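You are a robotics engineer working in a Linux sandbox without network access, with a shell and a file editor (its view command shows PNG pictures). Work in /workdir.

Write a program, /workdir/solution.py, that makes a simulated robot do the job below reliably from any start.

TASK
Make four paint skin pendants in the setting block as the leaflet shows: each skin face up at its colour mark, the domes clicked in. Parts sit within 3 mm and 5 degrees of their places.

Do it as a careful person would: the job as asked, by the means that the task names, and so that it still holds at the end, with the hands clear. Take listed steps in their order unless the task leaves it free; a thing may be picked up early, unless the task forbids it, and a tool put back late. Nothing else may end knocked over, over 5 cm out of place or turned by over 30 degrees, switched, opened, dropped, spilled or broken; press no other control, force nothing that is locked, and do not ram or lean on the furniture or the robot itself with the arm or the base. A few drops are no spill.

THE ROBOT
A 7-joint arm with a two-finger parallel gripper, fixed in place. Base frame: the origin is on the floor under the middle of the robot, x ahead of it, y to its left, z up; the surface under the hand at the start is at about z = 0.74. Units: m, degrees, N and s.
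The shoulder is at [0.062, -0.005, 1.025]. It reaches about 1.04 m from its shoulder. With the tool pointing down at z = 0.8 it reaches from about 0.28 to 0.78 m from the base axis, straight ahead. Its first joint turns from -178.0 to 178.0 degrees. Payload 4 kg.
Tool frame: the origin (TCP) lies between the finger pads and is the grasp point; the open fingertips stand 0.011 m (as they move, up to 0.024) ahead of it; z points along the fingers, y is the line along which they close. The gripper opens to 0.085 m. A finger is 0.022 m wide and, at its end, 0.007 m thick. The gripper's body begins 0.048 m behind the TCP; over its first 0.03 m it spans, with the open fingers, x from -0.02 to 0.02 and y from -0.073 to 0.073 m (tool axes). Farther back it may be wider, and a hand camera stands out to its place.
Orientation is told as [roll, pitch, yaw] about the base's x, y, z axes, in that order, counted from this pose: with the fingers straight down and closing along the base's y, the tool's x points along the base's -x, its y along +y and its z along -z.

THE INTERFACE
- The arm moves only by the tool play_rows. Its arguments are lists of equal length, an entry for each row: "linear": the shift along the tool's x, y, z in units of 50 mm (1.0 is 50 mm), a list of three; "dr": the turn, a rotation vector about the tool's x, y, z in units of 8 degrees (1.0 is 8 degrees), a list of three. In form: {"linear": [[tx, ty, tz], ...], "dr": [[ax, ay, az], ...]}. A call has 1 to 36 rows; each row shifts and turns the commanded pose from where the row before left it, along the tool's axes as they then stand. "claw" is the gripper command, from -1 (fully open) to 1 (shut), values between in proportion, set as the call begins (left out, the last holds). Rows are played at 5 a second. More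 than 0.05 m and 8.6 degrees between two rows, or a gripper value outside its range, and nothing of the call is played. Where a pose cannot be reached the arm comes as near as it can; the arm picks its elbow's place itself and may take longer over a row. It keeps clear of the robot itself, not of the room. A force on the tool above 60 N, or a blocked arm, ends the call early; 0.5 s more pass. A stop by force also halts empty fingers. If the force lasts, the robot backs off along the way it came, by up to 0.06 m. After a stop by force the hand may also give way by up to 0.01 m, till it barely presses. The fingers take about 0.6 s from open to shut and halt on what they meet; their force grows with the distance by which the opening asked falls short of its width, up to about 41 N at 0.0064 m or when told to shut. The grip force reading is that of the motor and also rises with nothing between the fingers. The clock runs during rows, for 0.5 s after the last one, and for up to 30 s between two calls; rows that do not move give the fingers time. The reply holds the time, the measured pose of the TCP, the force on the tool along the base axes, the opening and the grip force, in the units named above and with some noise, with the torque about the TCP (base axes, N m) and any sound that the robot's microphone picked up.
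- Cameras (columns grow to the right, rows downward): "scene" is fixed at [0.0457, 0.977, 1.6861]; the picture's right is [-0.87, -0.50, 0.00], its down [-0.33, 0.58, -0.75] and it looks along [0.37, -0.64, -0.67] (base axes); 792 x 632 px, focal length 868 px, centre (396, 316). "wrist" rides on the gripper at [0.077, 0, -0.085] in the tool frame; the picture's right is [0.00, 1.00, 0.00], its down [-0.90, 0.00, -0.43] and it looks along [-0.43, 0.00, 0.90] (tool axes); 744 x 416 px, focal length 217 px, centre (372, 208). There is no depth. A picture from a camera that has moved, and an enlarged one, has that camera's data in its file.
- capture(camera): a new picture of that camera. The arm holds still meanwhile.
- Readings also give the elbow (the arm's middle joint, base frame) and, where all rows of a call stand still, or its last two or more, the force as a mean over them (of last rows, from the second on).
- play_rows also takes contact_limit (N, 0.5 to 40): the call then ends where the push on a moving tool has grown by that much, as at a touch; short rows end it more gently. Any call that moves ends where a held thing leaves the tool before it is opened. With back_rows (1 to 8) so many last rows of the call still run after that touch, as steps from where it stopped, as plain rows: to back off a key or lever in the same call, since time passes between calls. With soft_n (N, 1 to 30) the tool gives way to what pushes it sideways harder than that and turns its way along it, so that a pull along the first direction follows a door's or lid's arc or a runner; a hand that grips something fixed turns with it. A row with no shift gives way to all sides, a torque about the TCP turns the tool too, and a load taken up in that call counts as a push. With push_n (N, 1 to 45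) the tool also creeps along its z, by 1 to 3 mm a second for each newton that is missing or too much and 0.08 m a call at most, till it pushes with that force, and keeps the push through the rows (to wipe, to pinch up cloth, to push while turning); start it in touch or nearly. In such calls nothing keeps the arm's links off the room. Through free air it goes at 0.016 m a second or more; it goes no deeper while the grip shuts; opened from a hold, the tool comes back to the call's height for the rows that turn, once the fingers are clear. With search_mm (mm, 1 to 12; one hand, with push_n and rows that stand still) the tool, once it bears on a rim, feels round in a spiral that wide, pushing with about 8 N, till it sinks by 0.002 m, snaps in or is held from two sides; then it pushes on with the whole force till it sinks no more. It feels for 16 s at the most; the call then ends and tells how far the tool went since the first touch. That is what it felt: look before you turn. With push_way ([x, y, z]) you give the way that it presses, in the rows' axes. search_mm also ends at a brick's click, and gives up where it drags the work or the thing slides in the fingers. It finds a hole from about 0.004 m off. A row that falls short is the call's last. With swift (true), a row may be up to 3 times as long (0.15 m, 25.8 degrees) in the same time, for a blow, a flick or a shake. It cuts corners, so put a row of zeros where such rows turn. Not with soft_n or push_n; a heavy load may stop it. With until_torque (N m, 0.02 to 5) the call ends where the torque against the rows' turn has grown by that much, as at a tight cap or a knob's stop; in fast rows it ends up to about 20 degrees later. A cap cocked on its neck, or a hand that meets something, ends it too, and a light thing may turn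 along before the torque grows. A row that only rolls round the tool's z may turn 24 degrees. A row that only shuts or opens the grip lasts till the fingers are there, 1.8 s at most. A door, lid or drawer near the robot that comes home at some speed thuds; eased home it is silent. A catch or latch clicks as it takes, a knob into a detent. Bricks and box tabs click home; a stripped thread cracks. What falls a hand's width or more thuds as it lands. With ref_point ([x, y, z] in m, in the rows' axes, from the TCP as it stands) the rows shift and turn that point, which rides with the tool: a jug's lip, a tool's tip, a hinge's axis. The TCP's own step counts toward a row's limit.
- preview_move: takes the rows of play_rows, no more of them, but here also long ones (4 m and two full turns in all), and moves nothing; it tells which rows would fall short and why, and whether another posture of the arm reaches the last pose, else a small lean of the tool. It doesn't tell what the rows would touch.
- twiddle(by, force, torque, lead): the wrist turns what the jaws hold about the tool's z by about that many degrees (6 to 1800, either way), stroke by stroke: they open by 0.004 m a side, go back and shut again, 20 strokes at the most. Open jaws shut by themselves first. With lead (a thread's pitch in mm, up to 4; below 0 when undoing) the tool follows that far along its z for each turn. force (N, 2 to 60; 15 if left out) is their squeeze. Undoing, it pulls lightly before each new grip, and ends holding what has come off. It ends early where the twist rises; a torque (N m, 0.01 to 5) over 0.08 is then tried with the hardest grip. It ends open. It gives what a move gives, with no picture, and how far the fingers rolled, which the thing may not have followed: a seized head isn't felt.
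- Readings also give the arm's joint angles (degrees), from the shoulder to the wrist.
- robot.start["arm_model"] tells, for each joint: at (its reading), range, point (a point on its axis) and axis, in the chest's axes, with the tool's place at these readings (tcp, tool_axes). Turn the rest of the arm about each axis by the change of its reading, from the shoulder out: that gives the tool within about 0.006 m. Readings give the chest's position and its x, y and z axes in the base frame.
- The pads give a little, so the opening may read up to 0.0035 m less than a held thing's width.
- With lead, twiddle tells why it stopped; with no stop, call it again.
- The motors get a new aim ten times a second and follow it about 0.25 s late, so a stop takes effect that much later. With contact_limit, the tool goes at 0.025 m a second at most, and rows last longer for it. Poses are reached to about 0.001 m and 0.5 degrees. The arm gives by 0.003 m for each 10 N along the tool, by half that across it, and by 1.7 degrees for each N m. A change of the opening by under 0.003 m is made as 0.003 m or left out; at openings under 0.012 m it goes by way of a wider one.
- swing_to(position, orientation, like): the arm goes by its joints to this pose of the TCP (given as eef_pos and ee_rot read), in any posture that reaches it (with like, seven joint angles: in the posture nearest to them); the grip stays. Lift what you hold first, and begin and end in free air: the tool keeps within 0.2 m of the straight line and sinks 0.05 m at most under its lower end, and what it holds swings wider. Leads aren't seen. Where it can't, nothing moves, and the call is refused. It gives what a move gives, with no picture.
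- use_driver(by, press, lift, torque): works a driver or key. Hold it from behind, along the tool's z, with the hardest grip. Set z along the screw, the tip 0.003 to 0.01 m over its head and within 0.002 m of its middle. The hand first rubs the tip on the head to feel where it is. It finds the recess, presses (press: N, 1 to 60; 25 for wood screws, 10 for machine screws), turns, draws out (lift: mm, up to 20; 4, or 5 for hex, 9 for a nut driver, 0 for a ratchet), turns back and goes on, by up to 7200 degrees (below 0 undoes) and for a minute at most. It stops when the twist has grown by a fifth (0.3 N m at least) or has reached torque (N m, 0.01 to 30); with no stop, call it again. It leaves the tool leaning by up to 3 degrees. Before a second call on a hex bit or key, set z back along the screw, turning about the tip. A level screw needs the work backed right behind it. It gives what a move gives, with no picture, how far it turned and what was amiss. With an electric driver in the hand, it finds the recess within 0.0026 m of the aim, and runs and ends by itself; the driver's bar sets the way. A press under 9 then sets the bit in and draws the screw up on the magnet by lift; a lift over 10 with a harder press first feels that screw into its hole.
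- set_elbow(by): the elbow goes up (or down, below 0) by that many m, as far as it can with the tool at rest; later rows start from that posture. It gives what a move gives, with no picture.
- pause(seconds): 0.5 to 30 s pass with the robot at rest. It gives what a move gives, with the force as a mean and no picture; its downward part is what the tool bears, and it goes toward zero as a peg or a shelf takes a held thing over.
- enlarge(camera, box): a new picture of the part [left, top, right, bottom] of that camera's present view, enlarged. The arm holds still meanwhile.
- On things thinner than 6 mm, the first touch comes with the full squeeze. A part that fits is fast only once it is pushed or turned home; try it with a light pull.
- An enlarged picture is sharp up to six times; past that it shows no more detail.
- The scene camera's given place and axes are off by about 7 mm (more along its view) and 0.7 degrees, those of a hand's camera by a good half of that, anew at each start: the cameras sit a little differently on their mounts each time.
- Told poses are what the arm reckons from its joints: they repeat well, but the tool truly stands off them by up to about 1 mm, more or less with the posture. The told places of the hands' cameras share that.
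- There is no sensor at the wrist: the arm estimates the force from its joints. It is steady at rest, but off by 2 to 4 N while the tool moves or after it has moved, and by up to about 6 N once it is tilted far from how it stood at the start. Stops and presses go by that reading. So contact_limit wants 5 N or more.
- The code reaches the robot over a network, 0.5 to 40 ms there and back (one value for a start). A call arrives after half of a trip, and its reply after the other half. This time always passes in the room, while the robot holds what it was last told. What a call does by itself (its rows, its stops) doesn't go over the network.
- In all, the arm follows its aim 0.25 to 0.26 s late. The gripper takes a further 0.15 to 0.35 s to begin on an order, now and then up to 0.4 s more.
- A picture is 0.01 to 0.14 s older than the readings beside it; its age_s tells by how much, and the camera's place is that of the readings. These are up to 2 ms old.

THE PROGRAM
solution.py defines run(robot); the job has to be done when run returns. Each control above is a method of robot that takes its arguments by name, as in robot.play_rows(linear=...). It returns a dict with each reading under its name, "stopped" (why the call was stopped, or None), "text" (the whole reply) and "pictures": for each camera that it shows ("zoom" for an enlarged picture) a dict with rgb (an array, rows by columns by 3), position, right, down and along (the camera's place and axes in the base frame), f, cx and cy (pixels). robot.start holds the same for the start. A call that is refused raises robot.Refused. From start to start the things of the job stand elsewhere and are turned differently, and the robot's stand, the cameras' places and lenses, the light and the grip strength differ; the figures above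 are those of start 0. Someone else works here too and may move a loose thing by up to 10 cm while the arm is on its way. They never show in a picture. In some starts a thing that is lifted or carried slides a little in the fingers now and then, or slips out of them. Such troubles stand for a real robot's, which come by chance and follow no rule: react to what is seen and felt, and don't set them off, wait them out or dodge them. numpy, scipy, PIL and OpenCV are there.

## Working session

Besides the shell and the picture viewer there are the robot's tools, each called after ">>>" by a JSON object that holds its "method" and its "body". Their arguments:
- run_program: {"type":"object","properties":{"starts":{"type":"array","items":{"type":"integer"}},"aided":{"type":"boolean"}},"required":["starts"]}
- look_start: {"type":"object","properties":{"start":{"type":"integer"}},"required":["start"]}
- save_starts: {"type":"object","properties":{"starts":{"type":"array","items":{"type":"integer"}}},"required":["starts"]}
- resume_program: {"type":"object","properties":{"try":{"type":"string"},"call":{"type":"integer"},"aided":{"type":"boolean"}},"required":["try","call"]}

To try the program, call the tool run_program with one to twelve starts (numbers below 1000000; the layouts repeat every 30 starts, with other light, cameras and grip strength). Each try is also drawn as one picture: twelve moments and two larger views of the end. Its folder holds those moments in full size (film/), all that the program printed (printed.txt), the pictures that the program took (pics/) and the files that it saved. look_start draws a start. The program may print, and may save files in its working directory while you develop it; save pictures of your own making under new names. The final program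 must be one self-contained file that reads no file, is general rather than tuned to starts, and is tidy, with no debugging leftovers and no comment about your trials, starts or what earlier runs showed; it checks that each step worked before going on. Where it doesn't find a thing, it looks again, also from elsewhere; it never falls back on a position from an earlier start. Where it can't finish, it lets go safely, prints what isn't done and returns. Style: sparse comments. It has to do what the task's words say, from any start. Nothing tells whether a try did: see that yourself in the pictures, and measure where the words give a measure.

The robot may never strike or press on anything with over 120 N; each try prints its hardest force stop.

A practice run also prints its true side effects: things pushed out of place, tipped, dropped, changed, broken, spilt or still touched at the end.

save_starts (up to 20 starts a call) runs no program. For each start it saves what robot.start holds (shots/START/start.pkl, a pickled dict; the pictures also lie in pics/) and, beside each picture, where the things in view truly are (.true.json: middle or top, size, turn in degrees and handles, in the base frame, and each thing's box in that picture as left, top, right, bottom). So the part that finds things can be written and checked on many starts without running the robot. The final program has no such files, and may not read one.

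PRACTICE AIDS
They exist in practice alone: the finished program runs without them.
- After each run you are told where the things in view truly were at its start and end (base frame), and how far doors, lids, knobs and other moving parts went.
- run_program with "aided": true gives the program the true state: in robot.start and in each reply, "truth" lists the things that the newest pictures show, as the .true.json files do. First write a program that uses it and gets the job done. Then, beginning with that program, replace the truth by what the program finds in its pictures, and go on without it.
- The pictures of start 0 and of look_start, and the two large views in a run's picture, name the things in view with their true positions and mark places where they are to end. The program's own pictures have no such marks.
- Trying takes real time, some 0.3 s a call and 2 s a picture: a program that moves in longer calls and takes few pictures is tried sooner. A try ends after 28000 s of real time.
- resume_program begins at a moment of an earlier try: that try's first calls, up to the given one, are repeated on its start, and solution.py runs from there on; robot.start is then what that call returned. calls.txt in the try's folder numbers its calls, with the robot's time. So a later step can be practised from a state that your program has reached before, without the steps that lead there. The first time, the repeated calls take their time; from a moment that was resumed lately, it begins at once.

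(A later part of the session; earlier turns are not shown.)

```bash
cd /workdir/dev; cat src/g_eyes.py src/h_bench.py
```

```text
class Eyes:
    """The wrist camera."""

    def __init__(self, arm):
        picture = arm.robot.start["pictures"]["wrist"]
        self.arm, self.f = arm, picture["f"]
        self.centre, self.size = np.array([picture["cx"], picture["cy"]]), np.array(picture["rgb"].shape[1::-1])
        self.mount = np.zeros(6)

    def stand(self, spot, height, out=0.0, side=0.0, lean=0.0):
        """Puts the camera at this height over the table, so far outward and leftward of the spot."""
        outward = towards(self.arm.bearing(spot))
        pose = self.arm.camera_pose(at_height(spot, TABLE_Z + height) + out * outward + side * np.cross(UP, outward), lean)
        self.arm.set_opening(FULL_OPEN)
        if pose is not None:
            self.arm.travel(*pose)

    def look(self, points):
        """An enlarged picture that frames the points."""
        arm = self.arm
        arm.rest()
        local = ((points - arm.pos) @ arm.rot - CAMERA_AT - self.mount[:3]) @ CAMERA_AXES @ turn(self.mount[3:])
        uv = self.centre + self.f * local[:, :2] / np.maximum(local[:, 2:], MM)
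        low, high = np.clip(uv.min(0), 0, self.size), np.clip(uv.max(0), 0, self.size)
        size = self.size * max(((high - low) / self.size).max(), 1 / 6)
        corner = np.clip((low + high - size) / 2, 0, self.size - size)
        box = np.round(np.r_[corner, corner + size]).astype(int).tolist()
        return View(arm.robot.enlarge(camera="wrist", box=box)["pictures"]["zoom"], arm.pos, arm.gap, self.mount)

    def look_at(self, part, margin):
        return self.look(ring_round(part.base, part.kind.radius + margin))

    def overhead(self, bearing, radius):
        arm = self.arm
        self.stand(arm.shoulder + radius * towards(bearing), 0.39, lean=16)
        arm.rest()
        return View(arm.robot.capture(camera="wrist")["pictures"]["wrist"], arm.pos, arm.gap, self.mount)

    def finger_views(self, bearing):
        """Pictures of the fingertips against the table, at two openings."""
        arm = self.arm
        p = at_height(arm.shoulder + 0.45 * towards(bearing), TABLE_Z + 0.12)
        arm.travel(p, arm.attitude(p))
        views = []
        for opening in (40 * MM, FULL_OPEN):
            arm.set_opening(opening)
            frame = np.vstack([finger_edges(opening + 20 * MM)[0] + (x * MM, 0, 0) for x in (-15, 15)])
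            views.insert(0, self.look(arm.pos + frame @ arm.rot.T))
        return views

    def view_from(self, standpoint, spot):
        self.stand(spot, *standpoint)
        return self.look(ring_round(spot, 31 * MM))

    def identify(self, spot, floors):
        """What lies at this spot, seen from three sides; None if it is no part."""
        spot = at_height(spot, max(*floors, BOARD_Z))
        views = [self.view_from(STANDPOINTS[0], spot)]
        found = [p for p in round_things(views[0], spot + 8 * MM * UP, 160) if apart(p, spot) < 18 * MM]
        if not found:
            return None
        middle = min(found, key=lambda p: apart(p, spot))
        views += [self.view_from(standpoint, middle - 8 * MM * UP) for standpoint in STANDPOINTS[1:]]
        levels, floors = np.arange(min(floors), spot[2] + 14 * MM, 2.9 * MM), np.r_[floors, min(floors) + 3 * MM]
        parts = best_matches(views, middle, 12 * MM, [resting_guess(kind, levels, floors) for kind in KINDS])
        best = max(part.score for part in parts)
        parts = [part.polished(views) for part in parts if part.score > max(0.25, 0.8 * best)]
        best = max(parts, key=Part.merit, default=None)
        return best.read_face(views) if best and best.share > 0.55 else None


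class Bench:
    """What is known of the things on the table, and the search for them."""

    def __init__(self, eyes):
        self.eyes, self.arm = eyes, eyes.arm
        self.block, self.boards, self.hues = None, [], None
        self.filled = [0] * 4
        self.parts, self.spots, self.doubts, self.posts = [], [], [], []
        self.map = self.free = None
        self.unsearched = np.zeros((0, 3))

    def nest(self, i):
        return self.block.centre + turn_z(self.block.yaw) @ (NEST_X[i], NEST_Y, 0)

    def loop_way(self):
        return towards(self.block.yaw + 90)

    def block_pose(self):
        return np.r_[self.block.centre, self.block.yaw]

    def set_block(self, pose):
        self.block = Slab(pose[:3], pose[3], BLOCK_SIZE)

    def fit_block(self, view, pose, reach, held=None):
        """Draws the block onto a picture; tells whether it is there."""
        def outline(pose, view):
            uv, normal, sign, weight = block_outline(pose, view, np.equal(self.filled, 0))
            if held:
                hull = cv2.convexHull(view.project(ring_round(held.base, held.kind.radius + 9 * MM)).astype(np.float32))
                weight = weight * [cv2.pointPolygonTest(hull, tuple(p), False) < 0 for p in uv]
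            return uv, normal, sign, weight

        pose, share = fit_edges([view], outline, pose, [reach] * 3 + [reach / 2 / MM], (18, 12, 7, 4, 2, 2))
        if share > 0.55:
            self.set_block(pose)
        return share > 0.55

    def see_block(self, i, held=None):
        """Measures the block anew round nest i, from where the hand stands."""
        view = self.eyes.look(ring_round(self.nest(i) - 8 * MM * self.loop_way(), 50 * MM))
        return self.fit_block(view, self.block_pose(), 1.5 * MM, held)

    def block_view(self, pose):
        """A picture of the whole block from above."""
        self.eyes.stand(pose[:3], 0.235, 0.01)
        frame = [ring_round(pose[:3] + turn_z(pose[3]) @ (x, -5 * MM, 0), 45 * MM) for x in NEST_X[[0, 3]]]
        return self.eyes.look(np.vstack(frame))

    def find_block(self):
        first = self.arm.bearing(self.arm.pos if self.block is None else self.block.centre)
        for turned, radius in ((0, 0.58), (-25, 0.58), (25, 0.58), (0, 0.48), (-55, 0.55), (55, 0.55), (0, 0.66),
                               (-90, 0.55), (90, 0.55)):
            view = self.eyes.overhead(np.clip(first + turned, -150, 150), radius)
            for pose in Overview([view], at_height(view.eye, BLOCK_Z)).block_guesses():
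                view = self.block_view(pose)
                closer = Overview([view], pose[:3]).block_guesses()
                if self.fit_block(view, closer[0] if closer else pose, 4 * MM):
                    return
        raise Trouble("the setting block is not to be seen")

    def calibrate(self):
        """Learns how the camera sits on its mount, and the marks' colours."""
        for turned in (0, -20, 20):
            fingers = self.eyes.finger_views(self.arm.bearing(self.block.centre) + turned)
            view = self.block_view(self.block_pose())
            mount, pose, share = fit_mount(fingers, view, self.block_pose())
            if share > 0.35 and abs(pose[2] - BLOCK_Z) < 3 * MM:
                self.eyes.mount = mount
                self.set_block(pose)
                marks = [self.nest(i) + (MARK_Y - NEST_Y) * self.loop_way() for i in range(4)]
                self.hues = np.array([face_colour(view, mark, UP, 5 * MM) for mark in marks])
                return
            self.find_block()
        raise Trouble("the camera cannot be squared with the fingers")

    def survey(self):
        """Maps the boards, the free top and the leaflet."""
        bearing = self.arm.bearing(self.block.centre)
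        views = [self.eyes.overhead(bearing + turned, radius) for turned, radius in ((-25, 0.58), (0, 0.58), (22, 0.66))]
        self.map = Overview(views, at_height(self.block.centre, BOARD_Z - 2 * MM))
        self.boards = self.map.boards(self.block)
        free = self.map.free_top(self.boards + [self.block])
        self.arm.fence = self.map.leaflet_foot(free)
        self.free = cv2.dilate(free.astype(np.float32), disc(15))

    def search_boards(self):
        """Notes the round things on the boards, and leaves the rest of the table to be searched."""
        for board in self.boards:
            self.search_round([board.centre])
            self.unsearched = self.unsearched[board.outside(self.unsearched) < 20 * MM]
            while len(self.unsearched):
                self.search_on()
        self.search_round([self.block.centre] + [board.centre for board in self.boards])

    def on_free_top(self, points):
        return self.map.read(self.free, points) > 0.5

    def places(self):
        """A grid over the free top within reach."""
        points = self.map.points[::8, ::8].reshape(-1, 3)
        reach = np.linalg.norm((points - self.arm.shoulder)[:, :2], axis=1)
        return points[self.on_free_top(points) & (reach > 0.33) & (reach < 0.92)]

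    def search_round(self, way):
        """Starts a new search that spreads out from these points."""
        points = self.places()
        distance = np.min([np.linalg.norm((points - p)[:, :2], axis=1) for p in way], axis=0)
        self.unsearched = points[np.argsort(distance)][:np.count_nonzero(distance < 0.45)]

    def search_on(self):
        """Takes a picture of the next patch and notes the round things in it."""
        first = self.unsearched[0]
        patch = self.unsearched[np.linalg.norm(self.unsearched - first, axis=1) < 0.07]
        middle = at_height(patch.mean(0), TABLE_Z + 16 * MM)
        self.eyes.stand(middle, 0.27, -0.02)
        view = self.eyes.look(ring_round(middle, 0.07))
        uv = view.project(self.unsearched[:, None] + ring_round(np.zeros(3), 27 * MM))
        shown = (view.inside(uv) & view.clear_of_hand(uv)).all(1)
        shown[0] |= not shown.any() or apart(middle, first) < 10 * MM
        self.unsearched = self.unsearched[~shown]
        for spot in round_things(view, middle, 560):
            known = self.spots + [part.base for part in self.parts] + [self.nest(i) for i in range(4)]
            if all(apart(spot, p) > 14 * MM for p in known) and self.on_free_top(spot[None])[0]:
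                self.spots.append(spot)

    def examine(self, spot):
        """Identifies what lies at the spot and puts it on record."""
        part = self.eyes.identify(spot, np.unique(np.r_[self.levels()[0], self.floor(ring_round(spot, 15 * MM))]))
        self.doubts = [other for other in self.doubts if apart(other, spot) > 14 * MM] + ([] if part else [spot])
        if part and not any(count and apart(part.base, self.nest(i)) < 4 * MM for i, count in enumerate(self.filled)):
            self.parts = [other for other in self.parts if apart(other.base, part.base) > 10 * MM] + [part]
            if tilt_of(part.axis) < 2.5:
                part.axis = UP
                if part.kind is SKIN and np.abs(self.levels() - part.base[2]).min() > 2.2 * MM:
                    self.posts.append(part.base)

    def look_for(self, way):
        """Looks for a part that was lost somewhere along this way."""
        count = len(self.parts)
        self.search_round(way)
        for _ in range(8):
            if len(self.parts) > count or not len(self.unsearched):
                return
            known = len(self.spots)
            self.search_on()
            while len(self.spots) > known:
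                self.examine(self.spots.pop())

    def mark_of(self, colour, faintest=0.17):
        """The number of the mark that has this colour, or None."""
        off = np.abs(np.angle(self.hues * np.conj(colour), deg=True))
        return int(off.argmin()) if abs(colour) > faintest and off.min() < 35 else None

    def find(self, kind, i):
        """A loose part of this kind for nest i."""
        while True:
            for part in sorted(self.parts, key=lambda part: apart(part.base, self.nest(i))):
                if part.kind is kind and (kind is not SKIN or self.mark_of(part.colour) == i):
                    return part
            if self.spots:
                self.spots.sort(key=lambda spot: -apart(spot, self.arm.pos))
                self.examine(self.spots.pop())
            elif len(self.unsearched):
                self.search_on()
            else:
                self.spots = self.doubts + [part.base for part in self.parts]
                self.spots += [self.nest(k) for k in range(4) if not self.filled[k]]
                self.parts, self.doubts = [], []
                self.search_boards()
                raise Missing(f"no {kind.name} is to be found")

    def lies_flat(self, part):
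        """Whether it is a skin with no post under it."""
        return part.kind is SKIN and not any(apart(post, part.base) < 8 * MM for post in self.posts)

    def forget(self, part):
        self.parts = [other for other in self.parts if other is not part]

    def levels(self):
        """The heights of the table, the boards and the block, as the arm reckons them."""
        return np.array([TABLE_Z, BOARD_Z, BLOCK_Z]) + self.block.centre[2] - BLOCK_Z

    def floor(self, points):
        """The height of the table, board or block under each point."""
        height, board_top, block_top = self.levels()
        for slab, top in [(board, board_top) for board in self.boards] + [(self.block, block_top)]:
            height = np.where(slab.outside(points) < 4 * MM, top, height)
        return height

    def heights(self, points, without=None):
        """The height of whatever lies under each point, but for one part."""
        height = self.floor(points)
        rounds = [(part.base, part.kind.radius + 3 * MM, part.top()) for part in self.parts if part is not without]
        loops = [(part.base + LOOP_AT * part.pointer, 7 * MM, part.top() if part.upturned() else
                  (part.base + LOOP_AT * part.pointer)[2] + 2.5 * MM) for part in self.parts if part.pointer is not None]
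        rounds += loops
        rounds += [(spot, 24 * MM, TABLE_Z + 25 * MM) for spot in self.spots]
        rounds += [(post, 11 * MM, post[2]) for post in self.posts]
        for i, count in enumerate(self.filled):
            rounds.append((self.nest(i), RING_OUT, self.block.centre[2] + RING_HEIGHT))
            if not (without and without.kind is TRAY and apart(without.base, self.nest(i)) < 5 * MM):
                rounds.append((self.nest(i), TRAY.radius + MM, self.block.centre[2] + TOPS[count]))
        for centre, radius, top in rounds:
            near = np.linalg.norm((points - centre)[..., :2], axis=-1) < radius
            height = np.where(near, np.maximum(height, top), height)
        return height

    def free_places(self, on_post=False):
        """Level places with room for the fingers, best first: posts if asked for, then boards, then the table."""
        taken = self.spots + self.doubts + [part.base for part in self.parts]
        posts = [post for post in self.posts if all(apart(post, p) > 30 * MM for p in taken)]
        if on_post and posts:
            return sorted(posts, key=lambda post: apart(post, self.arm.pos))
        points = self.places()
        reach = np.linalg.norm((points - self.arm.shoulder)[:, :2], axis=1)
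        clear = (self.block.outside(points) > 45 * MM) & (points @ self.arm.fence[0] < self.arm.fence[1] - 80 * MM)
        points = points[(reach > 0.42) & (reach < 0.66) & clear]
        height = self.heights(points)
        inner = self.heights(points[:, None] + ring_round(np.zeros(3), 28 * MM))
        outer = self.heights(points[:, None] + ring_round(np.zeros(3), 40 * MM))
        unfit = (np.abs(inner - height[:, None]).max(1) > MM) | (outer.max(1) > height + MM)
        for p in taken + self.posts:
            unfit |= np.linalg.norm((points - p)[:, :2], axis=1) < 55 * MM
        cost = np.linalg.norm((points - self.arm.pos)[:, :2], axis=1) + 0.25 * (height < self.levels()[1]) + 10 * unfit
        return np.c_[points[:, :2], height][np.argsort(cost)]
```

```bash
cd /workdir/dev; cat src/i_hand.py src/j_job.py; cat build.sh; cat trace.py
```

```text
GRIP_HEIGHT = {TRAY: 4.2 * MM, SKIN: -2 * MM, DOME: 3.4 * MM}
HIGHEST_GRIP = {TRAY: 6.2 * MM, SKIN: 0.8 * MM, DOME: 5.2 * MM}
FINGER_ROOM = 11 * MM
SQUEEZE = 3.5 * MM
LOW_LEAN, TIPPING_LEAN = 65.0, -53.0
HULL = np.array([(x, y, z) for z, low, high, half in ((-20, -15, 15, 50), (-48, -22, 22, 70), (-65, -35, 35, 65),
                                                      (-85, -53, 85, 50), (-100, -53, 95, 30), (-130, -53, 70, 45),
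                                                      (-160, -53, 70, 45), (-200, -53, 53, 45), (-280, -53, 53, 45))
                 for x in (low, high) for y in np.linspace(-half, half, 7)]) * MM


def finger_points(opening):
    """Points on the fingers' ends and outer sides, in the tool frame."""
    return np.array([(x * MM, side * (opening / 2 + out * MM), tip_ahead(opening) - back * MM)
                     for x in np.linspace(-11, 11, 5) for side in (-1, 1)
                     for out, back in ((0, 0), (7.5, 0), (11, 10), (16, 22))])


def levelling(part, pointer):
    """The turn that lays the part level with its pointer this way."""
    level = turn(-lean_of(part.axis))
    return turn_z(heading(pointer) - heading(level @ part.pointer)) @ level


class Hand:
    """Picks parts up and sets them down. The held part is kept in the tool frame."""

    def __init__(self, bench):
        self.bench, self.eyes, self.arm = bench, bench.eyes, bench.arm
        self.held = None
        self.chance = np.random.default_rng(0)

    def plan_grip(self, part, nest, whim):
        """The best tool pose across the part. A slanted grip costs a second one, from a level place."""
        arm, kind = self.arm, part.kind
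        upright, width = turn(lean_of(part.axis)), 2 * kind.radius
        fingers = np.vstack([finger_points(width + FINGER_ROOM), finger_points(width)])
        options = []
        for way in np.arange(0, 360, 7.5):
            across, fancy = upright @ towards(way), whim * self.chance.random()
            for slant in (0, -8, 8, -16, 16, -24, 24, -32, 32, -40, 40):
                along = turn(across * np.radians(slant)) @ -part.axis
                rot = np.c_[np.cross(across, along), across, along]
                lean = tilt_of(-along)
                cost = fancy + (lean / 20) ** 2 + abs(arm.spin_of(part.base, rot)) / 300 + (slant != 0) * 3 + abs(slant) / 30
                if part.pointer is not None and not slant:
                    cost += 6 * (not arm.reaches(nest + 0.03 * UP, levelling(part, self.bench.loop_way()) @ rot))
                    cost += 2 * (part.pointer @ across) ** 2 + 0.7 * (part.pointer @ rot[:, 0] < 0)
                if lean < 38:
                    options.append((cost, rot))
        best = (np.inf, None)
        for cost, rot in sorted(options, key=lambda option: option[0]):
            if cost >= best[0]:
                break
            for shift in (0, -5 * MM, 5 * MM):
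                p = part.base + GRIP_HEIGHT[kind] * part.axis + shift * rot[:, 0] - tip_ahead(width) * rot[:, 2]
                if not (arm.reaches(p, rot) and arm.reaches(p - 0.03 * rot[:, 2], rot)):
                    continue
                points = p + fingers @ rot.T
                gap = 0.1 * MM if kind is SKIN else 0.8 * MM
                rise = max((self.bench.heights(points, part) + gap - points[:, 2]).max() / part.axis[2], 0)
                excess = max(GRIP_HEIGHT[kind] + rise - HIGHEST_GRIP[kind], 0)
                total = cost + (rise + 5 * excess + 0.1 * abs(shift) + arm.crowding(p, rot) / 4) / MM
                if total < best[0]:
                    best = (total, (p + (rise - excess) * part.axis, rot))
        if best[1] is None:
            raise Trouble(f"a {kind.name} lies out of reach")
        return best[1]

    def holds(self):
        return self.held is not None and abs(self.arm.gap - 2 * self.held.kind.radius) < 0.65 * SQUEEZE

    def in_world(self):
        return self.held.moved(self.arm.rot, self.arm.pos)

    def in_tool(self, part):
        return part.moved(self.arm.rot.T, -self.arm.rot.T @ self.arm.pos)

    def grip(self, part, p, rot):
        """Looks at the part once more from close by, and shuts the fingers on it."""
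        arm, kind = self.arm, part.kind
        along = rot[:, 2] if tilt_of(-rot[:, 2]) < 45 else -UP
        arm.set_opening(2 * kind.radius + FINGER_ROOM)
        if not arm.travel(p - 0.028 * along, rot):
            raise Trouble(f"the hand cannot get over a {kind.name}")
        self.bench.forget(part)
        seen = locate(part, [self.eyes.look_at(part, 11 * MM)], 5 * MM)
        if not seen.is_there():
            raise Lost(f"a {kind.name} is no longer where it was", [part.base])
        p = p + (seen.base - part.base) * (1, 1, 0)
        lies_flat = self.bench.lies_flat(part)
        arm.move(p - 14 * MM * along)
        if arm.feel(p - arm.aim - lies_flat * 2 * MM * along, 2 * MM):
            arm.move(arm.pos - 0.8 * MM * along)
        elif lies_flat:
            arm.land()
        if (p - arm.pos) @ along < 4 * MM:
            arm.set_opening(2 * kind.radius - SQUEEZE)
            self.held = self.in_tool(seen)
            self.held.base[1] = 0
        if not self.holds():
            self.let_go(2 * kind.radius + FINGER_ROOM)
            raise Lost(f"the fingers missed a {kind.name}", [part.base])

    def pick(self, part, nest, whim):
        self.grip(part, *self.plan_grip(part, nest, whim))
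        arm, rot = self.arm, self.arm.aim_rot
        clear = arm.aim - 8 * MM * rot[:, 2]
        high = at_height(clear, TRAVEL_Z)
        self.carry([(clear, rot), (high, rot), (high - arm.crowding(high, rot) * arm.fence[0], rot)], 0.015)
        self.check_held()

    def check_grip(self, since):
        if not self.holds():
            name, self.held = self.held.kind.name, None
            raise Lost(f"a {name} slipped from the fingers", np.linspace(since, self.arm.pos, 5))

    def carry(self, poses, step=0.03):
        since = self.arm.pos
        arrived = self.arm.follow(poses, step)
        self.check_grip(since)
        if not arrived:
            raise Trouble("the hand cannot get there")

    def check_held(self):
        """Measures how the part sits between the fingers: as before, sunk, or swung.
        The greater a change, the more clearly it has to show."""
        arm = self.arm
        for _ in range(3):
            arm.rest()
            self.check_grip(arm.pos)
            part = self.in_world()
            views = [self.eyes.look_at(part, 11 * MM)]
            seen = locate(part, views, 0)
            sunk = locate(part, views, 0, np.arange(-4.5, -1.4, 0.5) * MM)
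            if sunk.merit() > 1.1 * seen.merit() and sunk.base[2] < part.base[2] - 1.4 * MM:
                seen = sunk
            swings = turn(np.radians(np.arange(-42, 43, 3))[:, None] * arm.rot[:, 1])
            swung = locate(part, views, 8 * MM, np.arange(-4, 2) * MM, swings @ part.axis)
            change = np.linalg.norm(swung.base - seen.base) / (20 * MM) + 0.6 * np.linalg.norm(swung.axis - part.axis)
            if swung.merit() > (1.3 + change) * seen.merit():
                seen = swung
            if seen.is_there():
                self.held = self.in_tool(seen.read_face(views))
                return
            self.carry([(arm.aim + 12 * MM * (UP + arm.aim_rot[:, 1]), arm.aim_rot)])
        raise Trouble(f"a {part.kind.name} cannot be made out in the fingers")

    def pose_for(self, place, pointer=None):
        """The tool pose that has the held part level at the place."""
        arm, part, across = self.arm, self.in_world(), self.bench.loop_way()
        if pointer is not None and part.pointer is not None:
            rots = [levelling(part, pointer) @ arm.rot]
        else:
            level = turn(-lean_of(part.axis)) @ arm.rot
            rots = [turn_z(heading(across) - heading(level[:, 1]) + angle) @ level for angle in np.arange(0, 360, 15.0)]

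        def cost(rot):
            p = place - rot @ self.held.base
            turning = abs(arm.spin_of(p, rot) - arm.spin_of(arm.pos, arm.rot))
            return (100 * (not arm.reaches(at_height(p, TRAVEL_Z), rot)) + arm.crowding(p, rot) / (4 * MM)
                    + turning / 90 + 2 * abs(rot[:, 1] @ across))

        rot = min(rots, key=cost)
        return place - rot @ self.held.base, rot

    def let_go(self, opening):
        arm = self.arm
        arm.set_opening(opening)
        self.held = None
        clear = arm.aim - 15 * MM * arm.aim_rot[:, 2]
        arm.follow([(clear, arm.aim_rot), (at_height(clear, TRAVEL_Z), arm.aim_rot)], 0.01)

    def set_aside(self):
        """Lays the held part down on a free, level place."""
        arm, kind = self.arm, self.held.kind
        place = self.bench.free_places(kind is SKIN)[0]
        p, rot = self.pose_for(place)
        height = max(arm.aim[2], TRAVEL_Z)
        since = arm.pos
        arm.follow([(at_height(arm.aim, height), arm.aim_rot), (at_height(p, height), rot), (p + 18 * MM * UP, rot)], 0.03)
        self.check_grip(since)
        arm.feel((p[2] - 12 * MM - arm.aim[2]) * UP, 1.5 * MM)
        self.let_go(2 * kind.radius + FINGER_ROOM)
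        self.bench.examine(place)

    def laid_over(self, part, centre, in_tool, lean):
        """A pose with the hand leaning far over, camera up if the lean is above 0, that has the point in_tool
        at the centre; None where there is no room for that."""
        arm, bench = self.arm, self.bench
        spin = arm.spin_of(arm.pos, arm.rot)
        for way in sorted(np.arange(-120, 121, 15.0), key=lambda way: abs(way - spin) + 90 * self.chance.random()):
            rot = turn_z(way) @ arm.attitude(centre, 0, lean)
            p = centre - rot @ in_tool
            hull, fingers = (p + points @ rot.T for points in (HULL, finger_points(2 * part.kind.radius + FINGER_ROOM)))
            on_loop = lean > 0 and part.pointer is not None and abs(part.pointer @ rot[:, 1]) > 0.5
            if (arm.reaches(p, rot) and arm.reaches(at_height(p, TRAVEL_Z), rot) and not arm.crowding(p, rot)
                    and bench.on_free_top(hull).all() and (hull[:, 2] > bench.heights(hull, part) + 2 * MM).all()
                    and (fingers[:, 2] > bench.heights(fingers, part)).all() and not on_loop):
                return p, rot
        return None

    def turn_over(self, part):
        """Takes a level part from low at one side, swings it over and lets it tip onto its other face.
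        Tells whether it lay so that this could be done."""
        arm, bench, width = self.arm, self.bench, 2 * part.kind.radius
        middle, lean = part.base + part.shape.wall / 2 * UP, np.radians(LOW_LEAN)
        across_pad = np.clip((middle[2] - bench.floor(middle) - 3.6 * MM) / np.sin(lean), 0, 11 * MM)
        in_tool = np.array([across_pad - 11 * MM, 0, tip_ahead(width) - 5 * MM])
        taking = self.laid_over(part, middle, in_tool, LOW_LEAN)
        if taking is None or tilt_of(part.axis) > 3 or bench.lies_flat(part):
            return False
        self.grip(part, *taking)
        self.carry([(at_height(arm.aim, TRAVEL_Z), arm.aim_rot)], 0.015)
        for place in bench.free_places():
            tipping = self.laid_over(part, place + 24 * MM * UP, in_tool, TIPPING_LEAN)
            if tipping:
                break
        else:
            raise Trouble(f"there is no room to turn a {part.kind.name} over")
        p, rot = tipping
        self.carry([(at_height(p, TRAVEL_Z), rot), (p + 15 * MM * UP, rot)])
        arm.feel(-30 * MM * UP, 1.5 * MM)
        arm.move(arm.pos + MM * UP)
        self.let_go(width + FINGER_ROOM)
        bench.look_for([place])
        return True


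STEPS = ("tray", "skin", "dome", "click", "last look")
SEAT = {TRAY: 0.0, SKIN: 3.2 * MM, DOME: 6.0 * MM}
DOME_TOP = 12.8 * MM
LANE = 62 * MM
TRIES = 10


class Job:
    def __init__(self, robot):
        self.arm = Arm(robot)
        self.eyes = Eyes(self.arm)
        self.bench = Bench(self.eyes)
        self.hand = Hand(self.bench)
        self.stage = [0] * 4
        self.failures = np.zeros((4, len(STEPS)), int)

    def fall_back(self, i, stage):
        self.stage[i] = self.bench.filled[i] = stage

    def fetch(self, kind, i):
        """Gets a part for nest i squarely into the hand."""
        bench, hand = self.bench, self.hand
        for _ in range(4):
            if not hand.held:
                hand.pick(bench.find(kind, i), bench.nest(i), self.failures[i, self.stage[i]])
            p, rot = hand.pose_for(bench.nest(i), bench.loop_way())
            known = {TRAY: hand.held.pointer is not None, SKIN: bench.mark_of(hand.held.colour, 0.03) == i, DOME: True}[kind]
            if known and tilt_of(-rot[:, 2]) < 8 and abs(self.arm.spin_of(p, rot)) < MAX_SPIN + 8:
                return
            hand.set_aside()
        raise Trouble(f"no square grip on a {kind.name}")

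    def bring(self, i):
        """Carries the part round the other nests to where the camera has nest i in full view. Gives its seat."""
        arm, bench, hand, kind = self.arm, self.bench, self.hand, self.hand.held.kind
        nest, across = bench.nest(i), bench.loop_way()
        p, rot = hand.pose_for(nest, across)
        way = [(arm.aim, arm.aim_rot)]
        if apart(arm.aim, nest) > LANE:
            aside = (arm.aim - nest) @ across
            lane = np.copysign(LANE, aside)
            way = [(arm.aim + (lane - aside) * across, arm.aim_rot)] * int(abs(aside) < LANE) + [(nest + lane * across, rot)]
        hand.carry([(at_height(p, TRAVEL_Z), rot) for p, rot in way + [(p - 0.04 * rot[:, 0], rot)]])
        if not bench.see_block(i, hand.in_world()):
            hand.set_aside()
            bench.find_block()
            raise Trouble("the block was not where it had been")
        tray = Part(TRAY, bench.nest(i), UP)
        if kind is not TRAY:
            tray = locate(tray, [self.eyes.look_at(tray, 10 * MM)], 3 * MM)
            if not tray.is_there():
                hand.set_aside()
                self.settle(i)
                raise Trouble("the tray was not to be made out")
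        hand.check_held()
        return tray.base + SEAT[kind] * UP

    def insert(self, i):
        """Lowers the held part onto its seat; it lifts and tries again if it comes down high or off centre."""
        arm, bench, hand, kind = self.arm, self.bench, self.hand, self.hand.held.kind
        brink = RING_HEIGHT if kind is TRAY else TOPS[1] - SEAT[kind]
        seat, shift = self.bring(i), np.zeros(3)
        for attempt in range(5):
            p, rot = hand.pose_for(seat + shift + (brink + 4 * MM) * UP, bench.loop_way())
            hover = 10 * MM if apart(arm.aim, p) > 5 * MM else 0
            hand.carry([(p + hover * UP, rot)], 0.02)
            arm.feel(-(hover + 13 * MM) * UP)
            arm.rest()
            hand.check_grip(arm.pos)
            miss = hand.in_world().base - seat
            centred = np.hypot(*miss[:2]) < 0.7 * MM
            if miss[2] < brink + 6 * MM and centred if kind is SKIN else miss[2] < 0.6 * brink:
                hand.let_go(2 * kind.radius + 7 * MM)
                return
            if kind is TRAY and miss[2] > brink + 4 * MM:
                bench.spots.append(seat)
                raise Trouble("something lies in the nest")
            if kind is DOME and miss[2] > brink + 6 * MM:
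                return hand.set_aside()
            shift = 0.7 * MM * towards(137.0 * attempt) if centred else shift - 0.5 * at_height(miss, 0)
            if attempt == 1 and kind is not SKIN:
                seat, shift = self.bring(i), np.zeros(3)
        raise Trouble(f"the {kind.name} does not go in")

    def review(self, i):
        """Looks at nest i from three sides. Gives its tray and the pictures."""
        bench, eyes = self.bench, self.eyes
        eyes.stand(bench.nest(i), *STANDPOINTS[0])
        if not bench.see_block(i):
            bench.find_block()
        views = [eyes.view_from(standpoint, bench.nest(i)) for standpoint in STANDPOINTS]
        if bench.filled[i] == 3:
            tray = locate(Part(TRAY, bench.nest(i), UP), views, 9 * MM)
            if not tray.is_there():
                raise Trouble("the pendant is not to be made out")
        else:
            tray = locate(Part(TRAY, bench.nest(i), UP), views, 9 * MM, np.arange(3) * 1.5 * MM, axes_round((0, 5, 10)))
            if not tray.is_there():
                self.fall_back(i, 0)
                raise Lost("the tray is not in its nest", [bench.nest(i)])
        return tray.read_face(views), views

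    def askew(self, kind, tray, views):
        """The skin or dome if it has caught on the tray's rim."""
        seat = tray.base + SEAT[kind] * UP
        guess = resting_guess(kind, [seat[2], tray.base[2] + TOPS[1]], [seat[2]], (6, 12, 18))
        part = best_matches(views, tray.base + TOPS[1] * UP, 16 * MM, [guess], 0.3 * MM)[0].polished(views)
        off = apart(part.base, seat) > 3 * MM or (tilt_of(part.axis) > 5 and part.base[2] > seat[2] + MM)
        return part.read_face(views) if off and part.is_there() else None

    def drag(self, skin, tray):
        """Draws a skin off the rim into its tray with the shut fingertips."""
        arm = self.arm
        p = skin.base + tip_ahead(0) * UP
        arm.set_opening(0)
        arm.travel(p + 12 * MM * UP, arm.attitude(p))
        arm.feel(-16 * MM * UP)
        arm.move(at_height(tray.base, arm.aim[2]), step=MM, push_n=5)
        arm.rest()
        arm.move(at_height(arm.aim, TRAVEL_Z), step=0.01)

    def straighten(self, tray):
        """Turns a tray where it lies till its loop points the right way."""
        hand = self.hand
        hand.grip(tray, *hand.plan_grip(tray, tray.base, 0))
        self.arm.move(*hand.pose_for(hand.in_world().base, self.bench.loop_way()))
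        hand.let_go(2 * TRAY.radius + 7 * MM)

    def settle(self, i):
        """Checks the tray and the skin in nest i, and puts right what sits askew."""
        bench = self.bench
        for _ in range(4):
            tray, views = self.review(i)
            nest, count = bench.nest(i), bench.filled[i]
            skin = count == 2 and self.askew(SKIN, tray, views)
            if skin and bench.mark_of(skin.colour) == i:
                self.drag(skin, tray)
                continue
            colours = sorted((face_colour(view, tray.base + TRAY.wall * UP, UP, 8 * MM) for view in views), key=abs)
            if bench.mark_of(colours[1]) == i:
                bench.filled[i] = max(count, 2)
            elif count == 2:
                self.fall_back(i, 1)
                raise Lost("the skin is not in its tray", [nest])
            if tray.pointer is None or apart(tray.base, nest) > 2.8 * MM or tilt_of(tray.axis) > 2.6:
                if count < 3:
                    self.fall_back(i, 0)
                    bench.parts.append(tray)
                raise Trouble("the tray sits askew")
            if abs(wrap(heading(tray.pointer) - heading(bench.loop_way()))) < (2.5 if count == 1 else 3.5):
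                return
            self.straighten(tray)
        raise Trouble("a part stays askew")

    def set_part(self, i):
        kind = KINDS[self.stage[i]]
        if self.bench.filled[i] == self.stage[i]:
            self.fetch(kind, i)
            try:
                self.insert(i)
            except Lost as lost:
                if apart(lost.way[-1], self.bench.nest(i)) > 20 * MM:
                    raise
            self.bench.filled[i] += 1
        if kind is not DOME:
            self.settle(i)

    def click(self, i):
        """Feels whether the dome lies in its tray, and presses it with the shut fingers till it snaps in."""
        arm, bench = self.arm, self.bench
        nest = bench.nest(i)
        touch = nest + (SEAT[DOME] + DOME_TOP + tip_ahead(0)) * UP
        arm.set_opening(0)
        arm.travel(touch + 10 * MM * UP, arm.aim_rot if apart(arm.aim, nest) < 10 * MM else arm.attitude(nest))
        arm.rest()
        touched, clicked = arm.feel(-20 * MM * UP), False
        seated = touched and arm.pos[2] < touch[2] + (2 + self.failures[i, 3]) * MM
        while seated and not clicked and arm.force[2] < 35 and arm.aim[2] > touch[2] - 18 * MM:
            arm.move(arm.aim - 2 * MM * UP)
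            clicked = "heard" in arm.text
        arm.follow([(touch + 8 * MM * UP, arm.aim_rot)], 0.005)
        arm.move(at_height(arm.aim, TRAVEL_Z))
        if clicked:
            return
        dome = self.askew(DOME, *self.review(i))
        if dome:
            self.fall_back(i, 2)
            bench.parts.append(dome)
            raise Trouble("the dome sits askew")
        if not touched:
            self.fall_back(i, 2)
            raise Lost("the dome is not in its tray", [nest])
        raise Trouble("the dome did not click")

    def take_step(self, i):
        stage = self.stage[i]
        try:
            (self.set_part, self.set_part, self.set_part, self.click, self.settle)[stage](i)
            self.stage[i] += 1
        except (Trouble, self.arm.robot.Refused) as trouble:
            print(f"Pendant {i + 1}, {STEPS[stage]}: {trouble}.")
            self.failures[i, stage] += 4 if isinstance(trouble, Missing) else 1
            self.recover(trouble)

    def recover(self, trouble):
        """Empties the hand, and looks for what has gone astray."""
        try:
            if self.hand.held:
                self.hand.set_aside()
        except Lost as lost:
            trouble = lost
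        if isinstance(trouble, Lost):
            self.bench.look_for(trouble.way)

    def work(self):
        self.bench.find_block()
        self.bench.calibrate()
        self.bench.survey()
        self.bench.search_boards()
        while True:
            due = [i for i, stage in enumerate(self.stage) if stage < len(STEPS) and self.failures[i, stage] < TRIES]
            if not due:
                return
            self.take_step(min(due, key=lambda i: (0, 1, 3, 2, 4)[self.stage[i]]))

    def finish(self):
        """Lets go of what is still held, lifts the hand clear and tells what is not done."""
        try:
            if self.hand.held:
                self.hand.set_aside()
            self.arm.move(at_height(self.arm.aim, TABLE_Z + 0.15))
        finally:
            for i, stage in enumerate(self.stage):
                if stage < len(STEPS):
                    print(f"Not done: pendant {i + 1} lacks", ", ".join(STEPS[stage:]))


def run(robot):
    job = Job(robot)
    for phase in (job.work, job.finish):
        try:
            phase()
        except Exception as error:
            print(f"Stopped: {error}")
#!/bin/sh
cd /workdir/dev; cat src/*.py $@ > /workdir/solution.py; python -m pyflakes /workdir/solution.py 2>/dev/null; python -c "import ast;ast.parse(open('/workdir/solution.py').read())"; wc -l /workdir/solution.py


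# ---- development tracing
import time as _time, functools as _ft, pickle as _pk, traceback as _tb
np.set_printoptions(precision=1, suppress=True, linewidth=200)
_S = dict(t=0.0, n=0, truth=None, rec=[], views={})
_F = open('trace.txt', 'w')
def _d(p):
    if p is None: return 'None'
    return '%s %s tilt %.1f sc %.2f sh %.2f %s' % (p.kind.name + "-back" * p.upturned(), p.base * 1e3, tilt_of(p.axis), p.score, p.share,
        ('ptr %.1f' % heading(p.pointer)) if p.pointer is not None else ('hue %.0f %.2f' % (np.angle(p.colour, deg=True), abs(p.colour)) if p.kind is SKIN else ''))
def _pd(p): return p and dict(kind=p.kind.name, up=p.upturned(), base=p.base, axis=p.axis, pointer=p.pointer, score=p.score, share=p.share, colour=p.colour)
def _log(*a): print('%6.1f #%d' % (_S['t'], _S['n']), *a, file=_F, flush=True)
_print = print
def print(*a, **k):
    if 'file' in k: return _print(*a, **k)
    _log('>>>', *a); _print('%.0f' % _S['t'], *a)
def _wrap(cls, name, after):
    f = getattr(cls, name)
    @_ft.wraps(f)
    def g(self, *a, **k):
        r = f(self, *a, **k); m = after(self, r, *a, **k)
        if m is not None: _log(name, m)
        return r
    setattr(cls, name, g)
_LIMIT = 2200
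class _Stop(BaseException): pass
class _Robot:
    def __init__(s, r): s.r = r; s.start = r.start; s.Refused = r.Refused
    def __getattr__(s, n):
        f = getattr(s.r, n)
        def g(**k):
            o = f(**k); _S['n'] += 1; _S['t'] = o.get('clock', _S['t'])
            if _S['n'] > _LIMIT: raise _Stop()
            if o.get('truth'): _S['truth'] = o['truth']
            t = o['text']
            if o.get('stopped') or 'heard' in t or 'out of reach' in t:
                st = (o.get('stopped') or '')
                _log('   !', st[:18] if 'changed by as much' in st else st[:200], [l[:110] for l in t.split('\n') if 'heard' in l or 'out of reach' in l] or '', np.array(o['eef_pos']) * 1e3, o['contact_force'], o['finger_gap'])
            return o
        return g
def _view(s, r, picture, tool_pos, gap, mount):
    s.no = _S['n']; _S['views'][s.no] = dict(p=tool_pos, gap=gap, mount=mount, truth=_S['truth'], t=_S['t'])
_wrap(View, '__init__', _view)
_locate = locate
def locate(part, views, span, rises=(0,), axes=None):
    r = _locate(part, views, span, rises, axes)
    who = _tb.extract_stack(limit=2)[0].name
    _S['rec'].append(dict(who=who, part=_pd(part), views=[v.no for v in views], span=span, rises=rises, axes=axes, result=_pd(r)))
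    _log('  ' + who, _d(r), 'd', (r.base - part.base) * 1e3, 'dt %.1f' % np.degrees(np.arccos(min(1, r.axis @ part.axis))))
    return r
def _ident(s, r, spot, *a):
    _S['rec'].append(dict(who='identify', spot=spot, n=_S['n'], result=_pd(r)))
    return '%s -> %s' % (spot[:2] * 1e3, _d(r))
_wrap(Eyes, 'identify', _ident)
_wrap(Bench, 'find_block', lambda s, r: s.block_pose() * (1e3, 1e3, 1e3, 1))
_wrap(Bench, 'calibrate', lambda s, r: '%s %s %s hues %s' % (s.eyes.mount[:3] * 1e3, np.degrees(s.eyes.mount[3:]), s.block_pose() * (1e3, 1e3, 1e3, 1), np.angle(s.hues, deg=True)))
def _survey(s, r):
    im = s.map.rgb.copy(); im[s.free < .5] = im[s.free < .5] * .6 + (100, 0, 0); im[np.abs(s.map.points @ s.arm.fence[0] - s.arm.fence[1]) < .002] = (0, 255, 255); _S["fence"] = s.arm.fence
    for b in s.boards: im[np.abs(b.outside(s.map.points)) < .0012] = (0, 255, 0)
    for p in s.spots: im[np.abs(np.linalg.norm((s.map.points - p)[..., :2], axis=2) - .024) < .001] = (255, 255, 0)
    cv2.imwrite('map.png', np.clip(im[..., ::-1], 0, 255).astype(np.uint8))
    return '%d spots, boards %s' % (len(s.spots), [(b.size * 1e3).round().tolist() for b in s.boards])
_wrap(Bench, "search_boards", _survey)
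_wrap(Bench, 'look_for', lambda s, r, way: '%d parts %d spots' % (len(s.parts), len(s.spots)))
_wrap(Bench, 'free_places', lambda s, r, *a: r[0] * 1e3)
_wrap(Hand, 'laid_over', lambda s, r, part, c, it, lean: r and '%s spin %.0f in_tool %s' % (r[0] * 1e3, s.arm.spin_of(*r), it * 1e3))
_wrap(Hand, 'plan_grip', lambda s, r, part, *a: '%s lean %.0f slant %.0f spin %.0f h %.1f' % (part.kind.name, tilt_of(-r[1][:, 2]), np.degrees(np.arccos(min(1, -r[1][:, 2] @ part.axis))), s.arm.spin_of(*r), 1e3 * (r[0] + tip_ahead(2 * part.kind.radius) * r[1][:, 2] - part.base) @ part.axis))
_wrap(Hand, 'check_held', lambda s, r: 'base %s axis %s gap %.1f %s' % (s.held.base * 1e3, np.degrees(s.held.axis[:2]), s.arm.gap * 1e3, '' if s.held.pointer is None else 'ptr %.1f' % heading(s.held.pointer)))
_let_go = Hand.let_go
def _lg(s, *a):
    if s.held: _log('let_go at', s.in_world().base * 1e3, 'spin %.0f lean %.1f' % (s.arm.spin_of(s.arm.pos, s.arm.rot), tilt_of(-s.arm.rot[:, 2])))
    return _let_go(s, *a)
Hand.let_go = _lg
_wrap(Bench, 'see_block', lambda s, r, i, *a: '%s nest %d %s yaw %.1f' % (r, i, s.nest(i) * 1e3, s.block.yaw))
_wrap(Job, 'review', lambda s, r, i: 'loop %s' % (None if r[0].pointer is None else '%.1f' % wrap(heading(r[0].pointer) - heading(s.bench.loop_way()))))
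_bm = best_matches
def _askew(s, r, kind, tray, views):
    _S['rec'].append(dict(who='askew', kind=kind.name, tray=_pd(tray), views=[v.no for v in views], result=_pd(r)))
    return _d(r)
_wrap(Job, 'askew', _askew)
_wrap(Job, 'drag', lambda s, r, *a: '')
_wrap(Job, 'straighten', lambda s, r, *a: '')
_plan = Arm.plan; _S['path'] = []
def _pl(s, poses, step):
    lin, dr = _plan(s, poses, step); p, rot = s.aim, s.aim_rot
    for l, d in zip(lin, dr):
        p = p + rot @ l * 0.05; rot = rot @ turn(np.radians(d) * 8); _S['path'].append(np.r_[_S['n'], p, rot.ravel()])
    return lin, dr
Arm.plan = _pl
_wrap(Job, 'bring', lambda s, r, *a: 'seat %s' % (r * 1e3))
_rest = Arm.rest
def _r(s):
    if not s.rested:
        a, ar = s.aim, s.aim_rot; _rest(s)
        _S['err'].append(np.r_[_S['n'], (s.pos - a) * 1e3, Rotation.from_matrix(s.rot @ ar.T).as_rotvec(degrees=True)])
Arm.rest = _r; _S['err'] = []
_wrap(Job, 'take_step', lambda s, r, i: '=========== %d %s' % (i, s.stage))
_work = Job.work
def _w(s):
    try: _work(s)
    except Exception: _log(_tb.format_exc()); raise
Job.work = _w
_run = run
def run(robot):
    t = _time.time()
    try: _run(_Robot(robot))
    except _Stop: print('CALL LIMIT')
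    finally:
        _pk.dump(dict(rec=_S['rec'], views=_S['views'], err=_S['err'], path=_S['path'], fence=_S.get('fence')), open('rec.pkl', 'wb'))
        print('end, %d calls, real %.0f s' % (_S['n'], _time.time() - t))
```

```bash
cd /workdir/dev; cat lib.py; cat x4.py; ls ../runs/024_start80; awk -v A=280 -v B=320 '{n=substr($2,2)+0; if(n>=A&&n<=B) print}' ../runs/024_start80/trace.txt | cut -c1-220; sed -n 285,310p ../runs/024_start80/calls.txt | cut -c1-200
```

```text
import sys; sys.path.insert(0,'/workdir/dev')
from data import *
import pickle,time
for _f in sorted(glob.glob('/workdir/dev/src/*.py')): exec(compile(open(_f).read(),_f,'exec'))
np.set_printoptions(linewidth=200,suppress=True,precision=2)
def mkview(e,mount=np.zeros(6)): return View(pic(e),np.array(e['p']),e['gap'],mount)
def tr(T): return T['things'] if isinstance(T,dict) else T
RUNS=sorted(glob.glob('/workdir/runs/01[01]_*'))
def draw(v,uv,w=None,col=(255,0,0),im=None):
    im=v.rgb.astype(np.uint8) if im is None else im
    for i,p in enumerate(uv):
        if w is None or w[i]>0: cv2.circle(im,tuple(np.round((p-.5)*8).astype(int).tolist()),8,col,-1,cv2.LINE_AA,3)
    return im
KN={k.name:k for k in KINDS}; KB={'tray':TRAY_BACK,'skin':SKIN_BACK,'dome':DOME_BACK}
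def P_(d):
    if d is None: return None
    p=Part((KB if d.get('up') else KN)[d['kind']],d['base'].copy(),d['axis'].copy(),d['score']); p.pointer=d['pointer']; p.share=d['share']; p.colour=d['colour']; return p
class Rec:
    def __init__(s,run):
        s.run=run if run.startswith('/') else '/workdir/runs/'+run
        d=pickle.load(open(s.run+'/rec.pkl','rb')); s.rec=d['rec']; s.views=d['views']; s.files=picfiles(s.run)
    def view(s,n):
        e=s.views[n]; v=View(pic(s.files[n]),e['p'],e['gap'],e['mount']); v.no=n; return v
    def truth(s,n,name,near):
        T=s.views[n]['truth']
        if not T: return None
        c=[t for t in tr(T) if name in t['name'] and 'board' not in t['name']]
        return min(c,key=lambda t:np.linalg.norm(np.array(t['centre'])-near),default=None)
def show(v,parts=(),scale=.66,crop=None):
    im=v.rgb.astype(np.uint8)
    for p,col in zip(parts,((255,0,0),(0,255,0),(0,255,255))):
        o=p.shape.outline(p.base,p.axis,v); draw(v,o[0],o[3],col,im)
    if crop: im=im[:,372-crop:372+crop]
    return cv2.resize(im,None,fx=scale,fy=scale,interpolation=cv2.INTER_AREA)

BACK = {TRAY: TRAY_BACK, SKIN: SKIN_BACK, DOME: DOME_BACK}
def _exp(self):
    b, h, arm, eyes = self.bench, self.hand, self.arm, self.eyes
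    b.find_block(); b.calibrate(); b.survey(); b.search_boards()
    while b.spots: b.examine(b.spots.pop())
    last = {}; fp = b.free_places
    def free_places(on_post=False):
        P = fp(on_post)
        if last.get('table') and not on_post: P = P[P[:, 2] < 0.745]
        return P
    b.free_places = free_places
    b.look_for = lambda way: last.update(p=way[0])
    def by_truth(kind):
        eyes.stand(last['p'], 0.27, -0.02); arm.rest(); eyes.look(ring_round(last['p'], 0.07))
        T = _S['truth']; T = T['things'] if isinstance(T, dict) else T
        t = min((t for t in T if {TRAY: 'tray', SKIN: 'disc', DOME: 'dome'}[kind] in t['name'] and 'board' not in t['name']), key=lambda t: apart(t['centre'], last['p']))
        _log('TRUTH', t, 'from place', (np.array(t['centre']) - last['p']) * 1e3)
        c = np.array(t['centre']); floor = float(b.floor(c)); up = t['tilt'] > 90
        if kind is SKIN and t['centre'][2] > floor + 6 * MM: floor = min(b.posts, key=lambda p: apart(p, c))[2]
        if kind is TRAY: c = c - 0.004 * np.cross(UP, towards(float(t['yaw']))) * (-1 if up else 1)
        views = [eyes.view_from(s, at_height(c, max(floor, BOARD_Z))) for s in STANDPOINTS]
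        shape = BACK[kind] if up else kind
        part = locate(Part(shape, at_height(c, floor + (3.2 * MM if shape is DOME_BACK else 0)), UP), views, 6 * MM).read_face(views)
        _S['rec'].append(dict(who='sample', views=[v.no for v in views], truth=t, floor=floor, result=_pd(part)))
        _log('sample', _d(part))
        b.parts.append(part)
        return part
    for kind in (DOME, TRAY, SKIN):
        try:
            part = min((p for p in b.parts if p.kind is kind and tilt_of(p.axis) < 2), key=lambda p: np.linalg.norm(p.base[:2]))
            for k in range(4 + 2 * (kind is SKIN)):
                last['table'] = k >= 2
                if not h.turn_over(part):
                    _log('relocate')
                    h.pick(part, b.nest(0), 0)
                    ex = b.examine; b.examine = lambda s: last.update(p=s)
                    h.set_aside(); b.examine = ex
                part = by_truth(kind)
        except Trouble as t:
            print('trouble', t)
            if h.held: h.let_go(45 * MM)
Job.work = _exp
calls.txt
film
film.png
map.png
pics
printed.txt
rec.pkl
solution.py
trace.txt
 327.6 #280 free_places [ 525.9 -185.2  749.1]
 327.6 #280 laid_over [ 433.2 -234.1  769.5] spin 29 in_tool [-7.6  0.  18.5]
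 335.7 #282    ! stopped in row 15:  [ 432.8 -234.   766.6] [-0.4, -1.6, 1.4] 0.0303
 336.4 #283 let_go at [ 410.3 -233.2  764.2] spin 29 lean 52.6
 345.0 #289 TRUTH {'name': 'clear dome', 'centre': [0.433, -0.232, 0.746], 'size': [0.03, 0.03, 0.013], 'yaw': -116.0, 'tilt': 0, 'foot_top_z': [0.74, 0.753]} from place [19.1  1.2  5.6]
 352.0 #298   by_truth dome [ 432.6 -232.2  740.1] tilt 0.3 sc 0.54 sh 0.85  d [-0.4 -0.2 -0.3] dt 0.3
 352.0 #298 sample dome [ 432.6 -232.2  740.1] tilt 0.3 sc 0.54 sh 0.85 
 352.0 #298 laid_over [512.4 340.7 770.3] spin -46 in_tool [-10.4   0.   18. ]
 359.8 #302   grip tray [525.2 339.  749. ] tilt 0.0 sc 0.84 sh 1.00 ptr -30.9 d [ 1.   0.1 -0. ] dt 0.0
 365.3 #306 free_places [509.9 342.8 749.1]
 365.3 #306 laid_over [490.8 350.7 775.6] spin 118 in_tool [-10.4   0.   18. ]
 375.4 #308    ! stopped in row 19:  [491.3 351.1 771.8] [1.5, -0.4, 0.8] 0.0351
 376.1 #309 let_go at [514.5 341.2 771.9] spin 118 lean 52.9
 386.4 #315 TRUTH {'name': 'pendant tray', 'centre': [0.5, 0.346, 0.754], 'size': [0.036, 0.044, 0.01], 'yaw': 97.0, 'tilt': 180, 'foot_top_z': [0.749, 0.758]} from place [-9.9  3.2  4.9]
285 339.6 s play_rows
286 341.3 s play_rows
287 344.0 s play_rows
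288 345.0 s pause
289 345.0 s enlarge
290 346.3 s play_rows
291 347.3 s pause
292 347.4 s enlarge
293 348.5 s play_rows
294 349.5 s pause
295 349.5 s enlarge
296 351.0 s play_rows
297 352.0 s pause
298 352.1 s enlarge
299 353.6 s play_rows
300 358.8 s play_rows
301 359.8 s pause
302 359.8 s enlarge
303 360.6 s play_rows
304 362.7 s play_rows
305 363.8 s play_rows
306 365.3 s play_rows
307 371.1 s play_rows
308 375.4 s play_rows
309 376.1 s play_rows
310 377.2 s play_rows
```

```bash
cd /workdir/dev; cat summ.py; ls ../runs
```

```text
from lib import *
import sys,re
def summ(run):
    L=open(run+'/trace.txt').read().split('\n'); out=[]
    R=Rec(run); n=lambda k: sum(k in l for l in L)
    ch=[e for e in R.rec if e['who']=='check_held']
    sl=[]
    for a,b in zip(ch[::2],ch[1::2]):
        pa,pb=P_(a['result']),P_(b['result'])
        ch_=np.linalg.norm(pb.base-a['part']['base'])/.02+.6*np.linalg.norm(pb.axis-a['part']['axis'])
        if pb.merit()>(1.15+ch_)*pa.merit() and ch_>.13 or not pa.is_there():
            rot=R.view(a['views'][0]).tool_rot
            sl.append('#%d %s %.2f/%.2f d%s t%.0f'%(a['views'][0],pa.kind.name,pa.merit(),pb.merit(),np.round((pb.base-a['part']['base'])@rot*1e3,1),np.degrees(np.arccos(min(1,pb.axis@a['part']['axis'])))))
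    ids=[e for e in R.rec if e['who']=='identify']
    lo=lambda who,k: min([(round(float(e['result']['score']),2),round(e['result']['share'],2)) for e in R.rec if e['who']==who and e['result']],key=lambda x:x[k],default=(0,0))[k]
    loops=[float(l.split()[-1]) if 'None' not in l else 999 for l in L if 'review loop' in l]
    touches=[];c=0
    for l in L:
        if 'bring seat' in l: c=0 if c<0 else c
        if '! stopped in row' in l: c+=1
        if 'let_go' in l and c>1: touches.append(l.split()[1]+'x%d'%c)
        if 'let_go' in l or 'take_step' in l: c=0
    E=np.array(pickle.load(open(run+'/rec.pkl','rb'))['err'])
    print(run.split('/')[-1],'picks',n('plan_grip'),'aside',n('free_place'),'ident %d (%d none)'%(len(ids),sum(e['result'] is None for e in ids)),'min id %.2f %.2f pick %.2f %.2f bring %.2f %.2f rev %.2f %.2f'%tuple(lo(w,k) for w in('identify','pick','bring','review') for k in (0,1)),
          'loop %.1f'%max(map(abs,loops),default=0),'snaps',n('snap'),'err %.1f'%np.abs(E[:,1:4]).max(),'retouch',touches, 'askew',sum('askew' in l and 'None' not in l for l in L), 'noblock',n('see_block False'))
    D=pickle.load(open(run+'/rec.pkl','rb')); seen={}
    for v in R.views.values():
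        for t in tr(v['truth'] or []):
            if not any(k in t['name'] for k in ('dome','disc')) and t['name']!='pendant tray': seen.setdefault(t['name'],[]).append(t)
    moved={k:round(max(np.linalg.norm(np.array(t['centre'])-ts[0]['centre']) for t in ts)*1e3) for k,ts in seen.items()}
    line='    moved %s'%{k:m for k,m in moved.items() if m>1}
    if 'pendant leaflet' in seen and D.get('path'):
        t=seen['pendant leaflet'][0]; nrm=towards(t['yaw']+90.); foot=np.array(t['centre'])-.0965*nrm
        Pth=np.array(D['path']); C=Pth[:,None,1:4]+np.einsum('nij,kj->nki',Pth[:,4:].reshape(-1,3,3),np.vstack([HAND_CORNERS,[(0,.05,.02),(0,-.05,.02)]]))
        a,b,h=(C-foot)@nrm,np.abs((C-foot)@np.cross(UP,nrm)),C[...,2]-TABLE_Z
        d=np.maximum(np.maximum((.51*h-a)*.89,b-.21),h-.265); k=d.min(1).argmin()
        line+=' leaflet clear %.0f @%d fence err %.0f mm %.0f deg'%(d.min()*1e3,Pth[k,0],(D['fence'][1]-foot@D['fence'][0])*1e3,wrap(heading(D['fence'][0])-heading(nrm)))
    print(line,[l.split('search_boards')[1] for l in L if ' search_boards ' in l])
    for s in sl: print('    ',s)
    for l in L:
        if '>>>' in l and 'end,' not in l or 'reach' in l or 'force' in l or 'thud' in l or 'straighten' in l or 'drag' in l: print('    ',l[:150])
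for pat in sys.argv[1:]:
    for run in sorted(glob.glob('/workdir/runs/'+pat+'*')): summ(run)
003_start1
004_start1
005_start1
006_start0
007_start1
008_start1
009_start1
010_start0
010_start19
010_start26
011_start38
011_start42
011_start50
011_start53
011_start54
011_start57
012_start0
013_start0
013_start38
013_start53
014_start38
015_start0
015_start38
016_start38
017_start0
018_start0
019_start61
019_start62
019_start63
019_start64
019_start65
019_start66
020_start67
020_start68
020_start69
020_start70
020_start71
020_start72
020_start73
020_start74
020_start75
020_start76
021_start0
022_start0
023_start0
024_start77
024_start78
024_start79
024_start80
```

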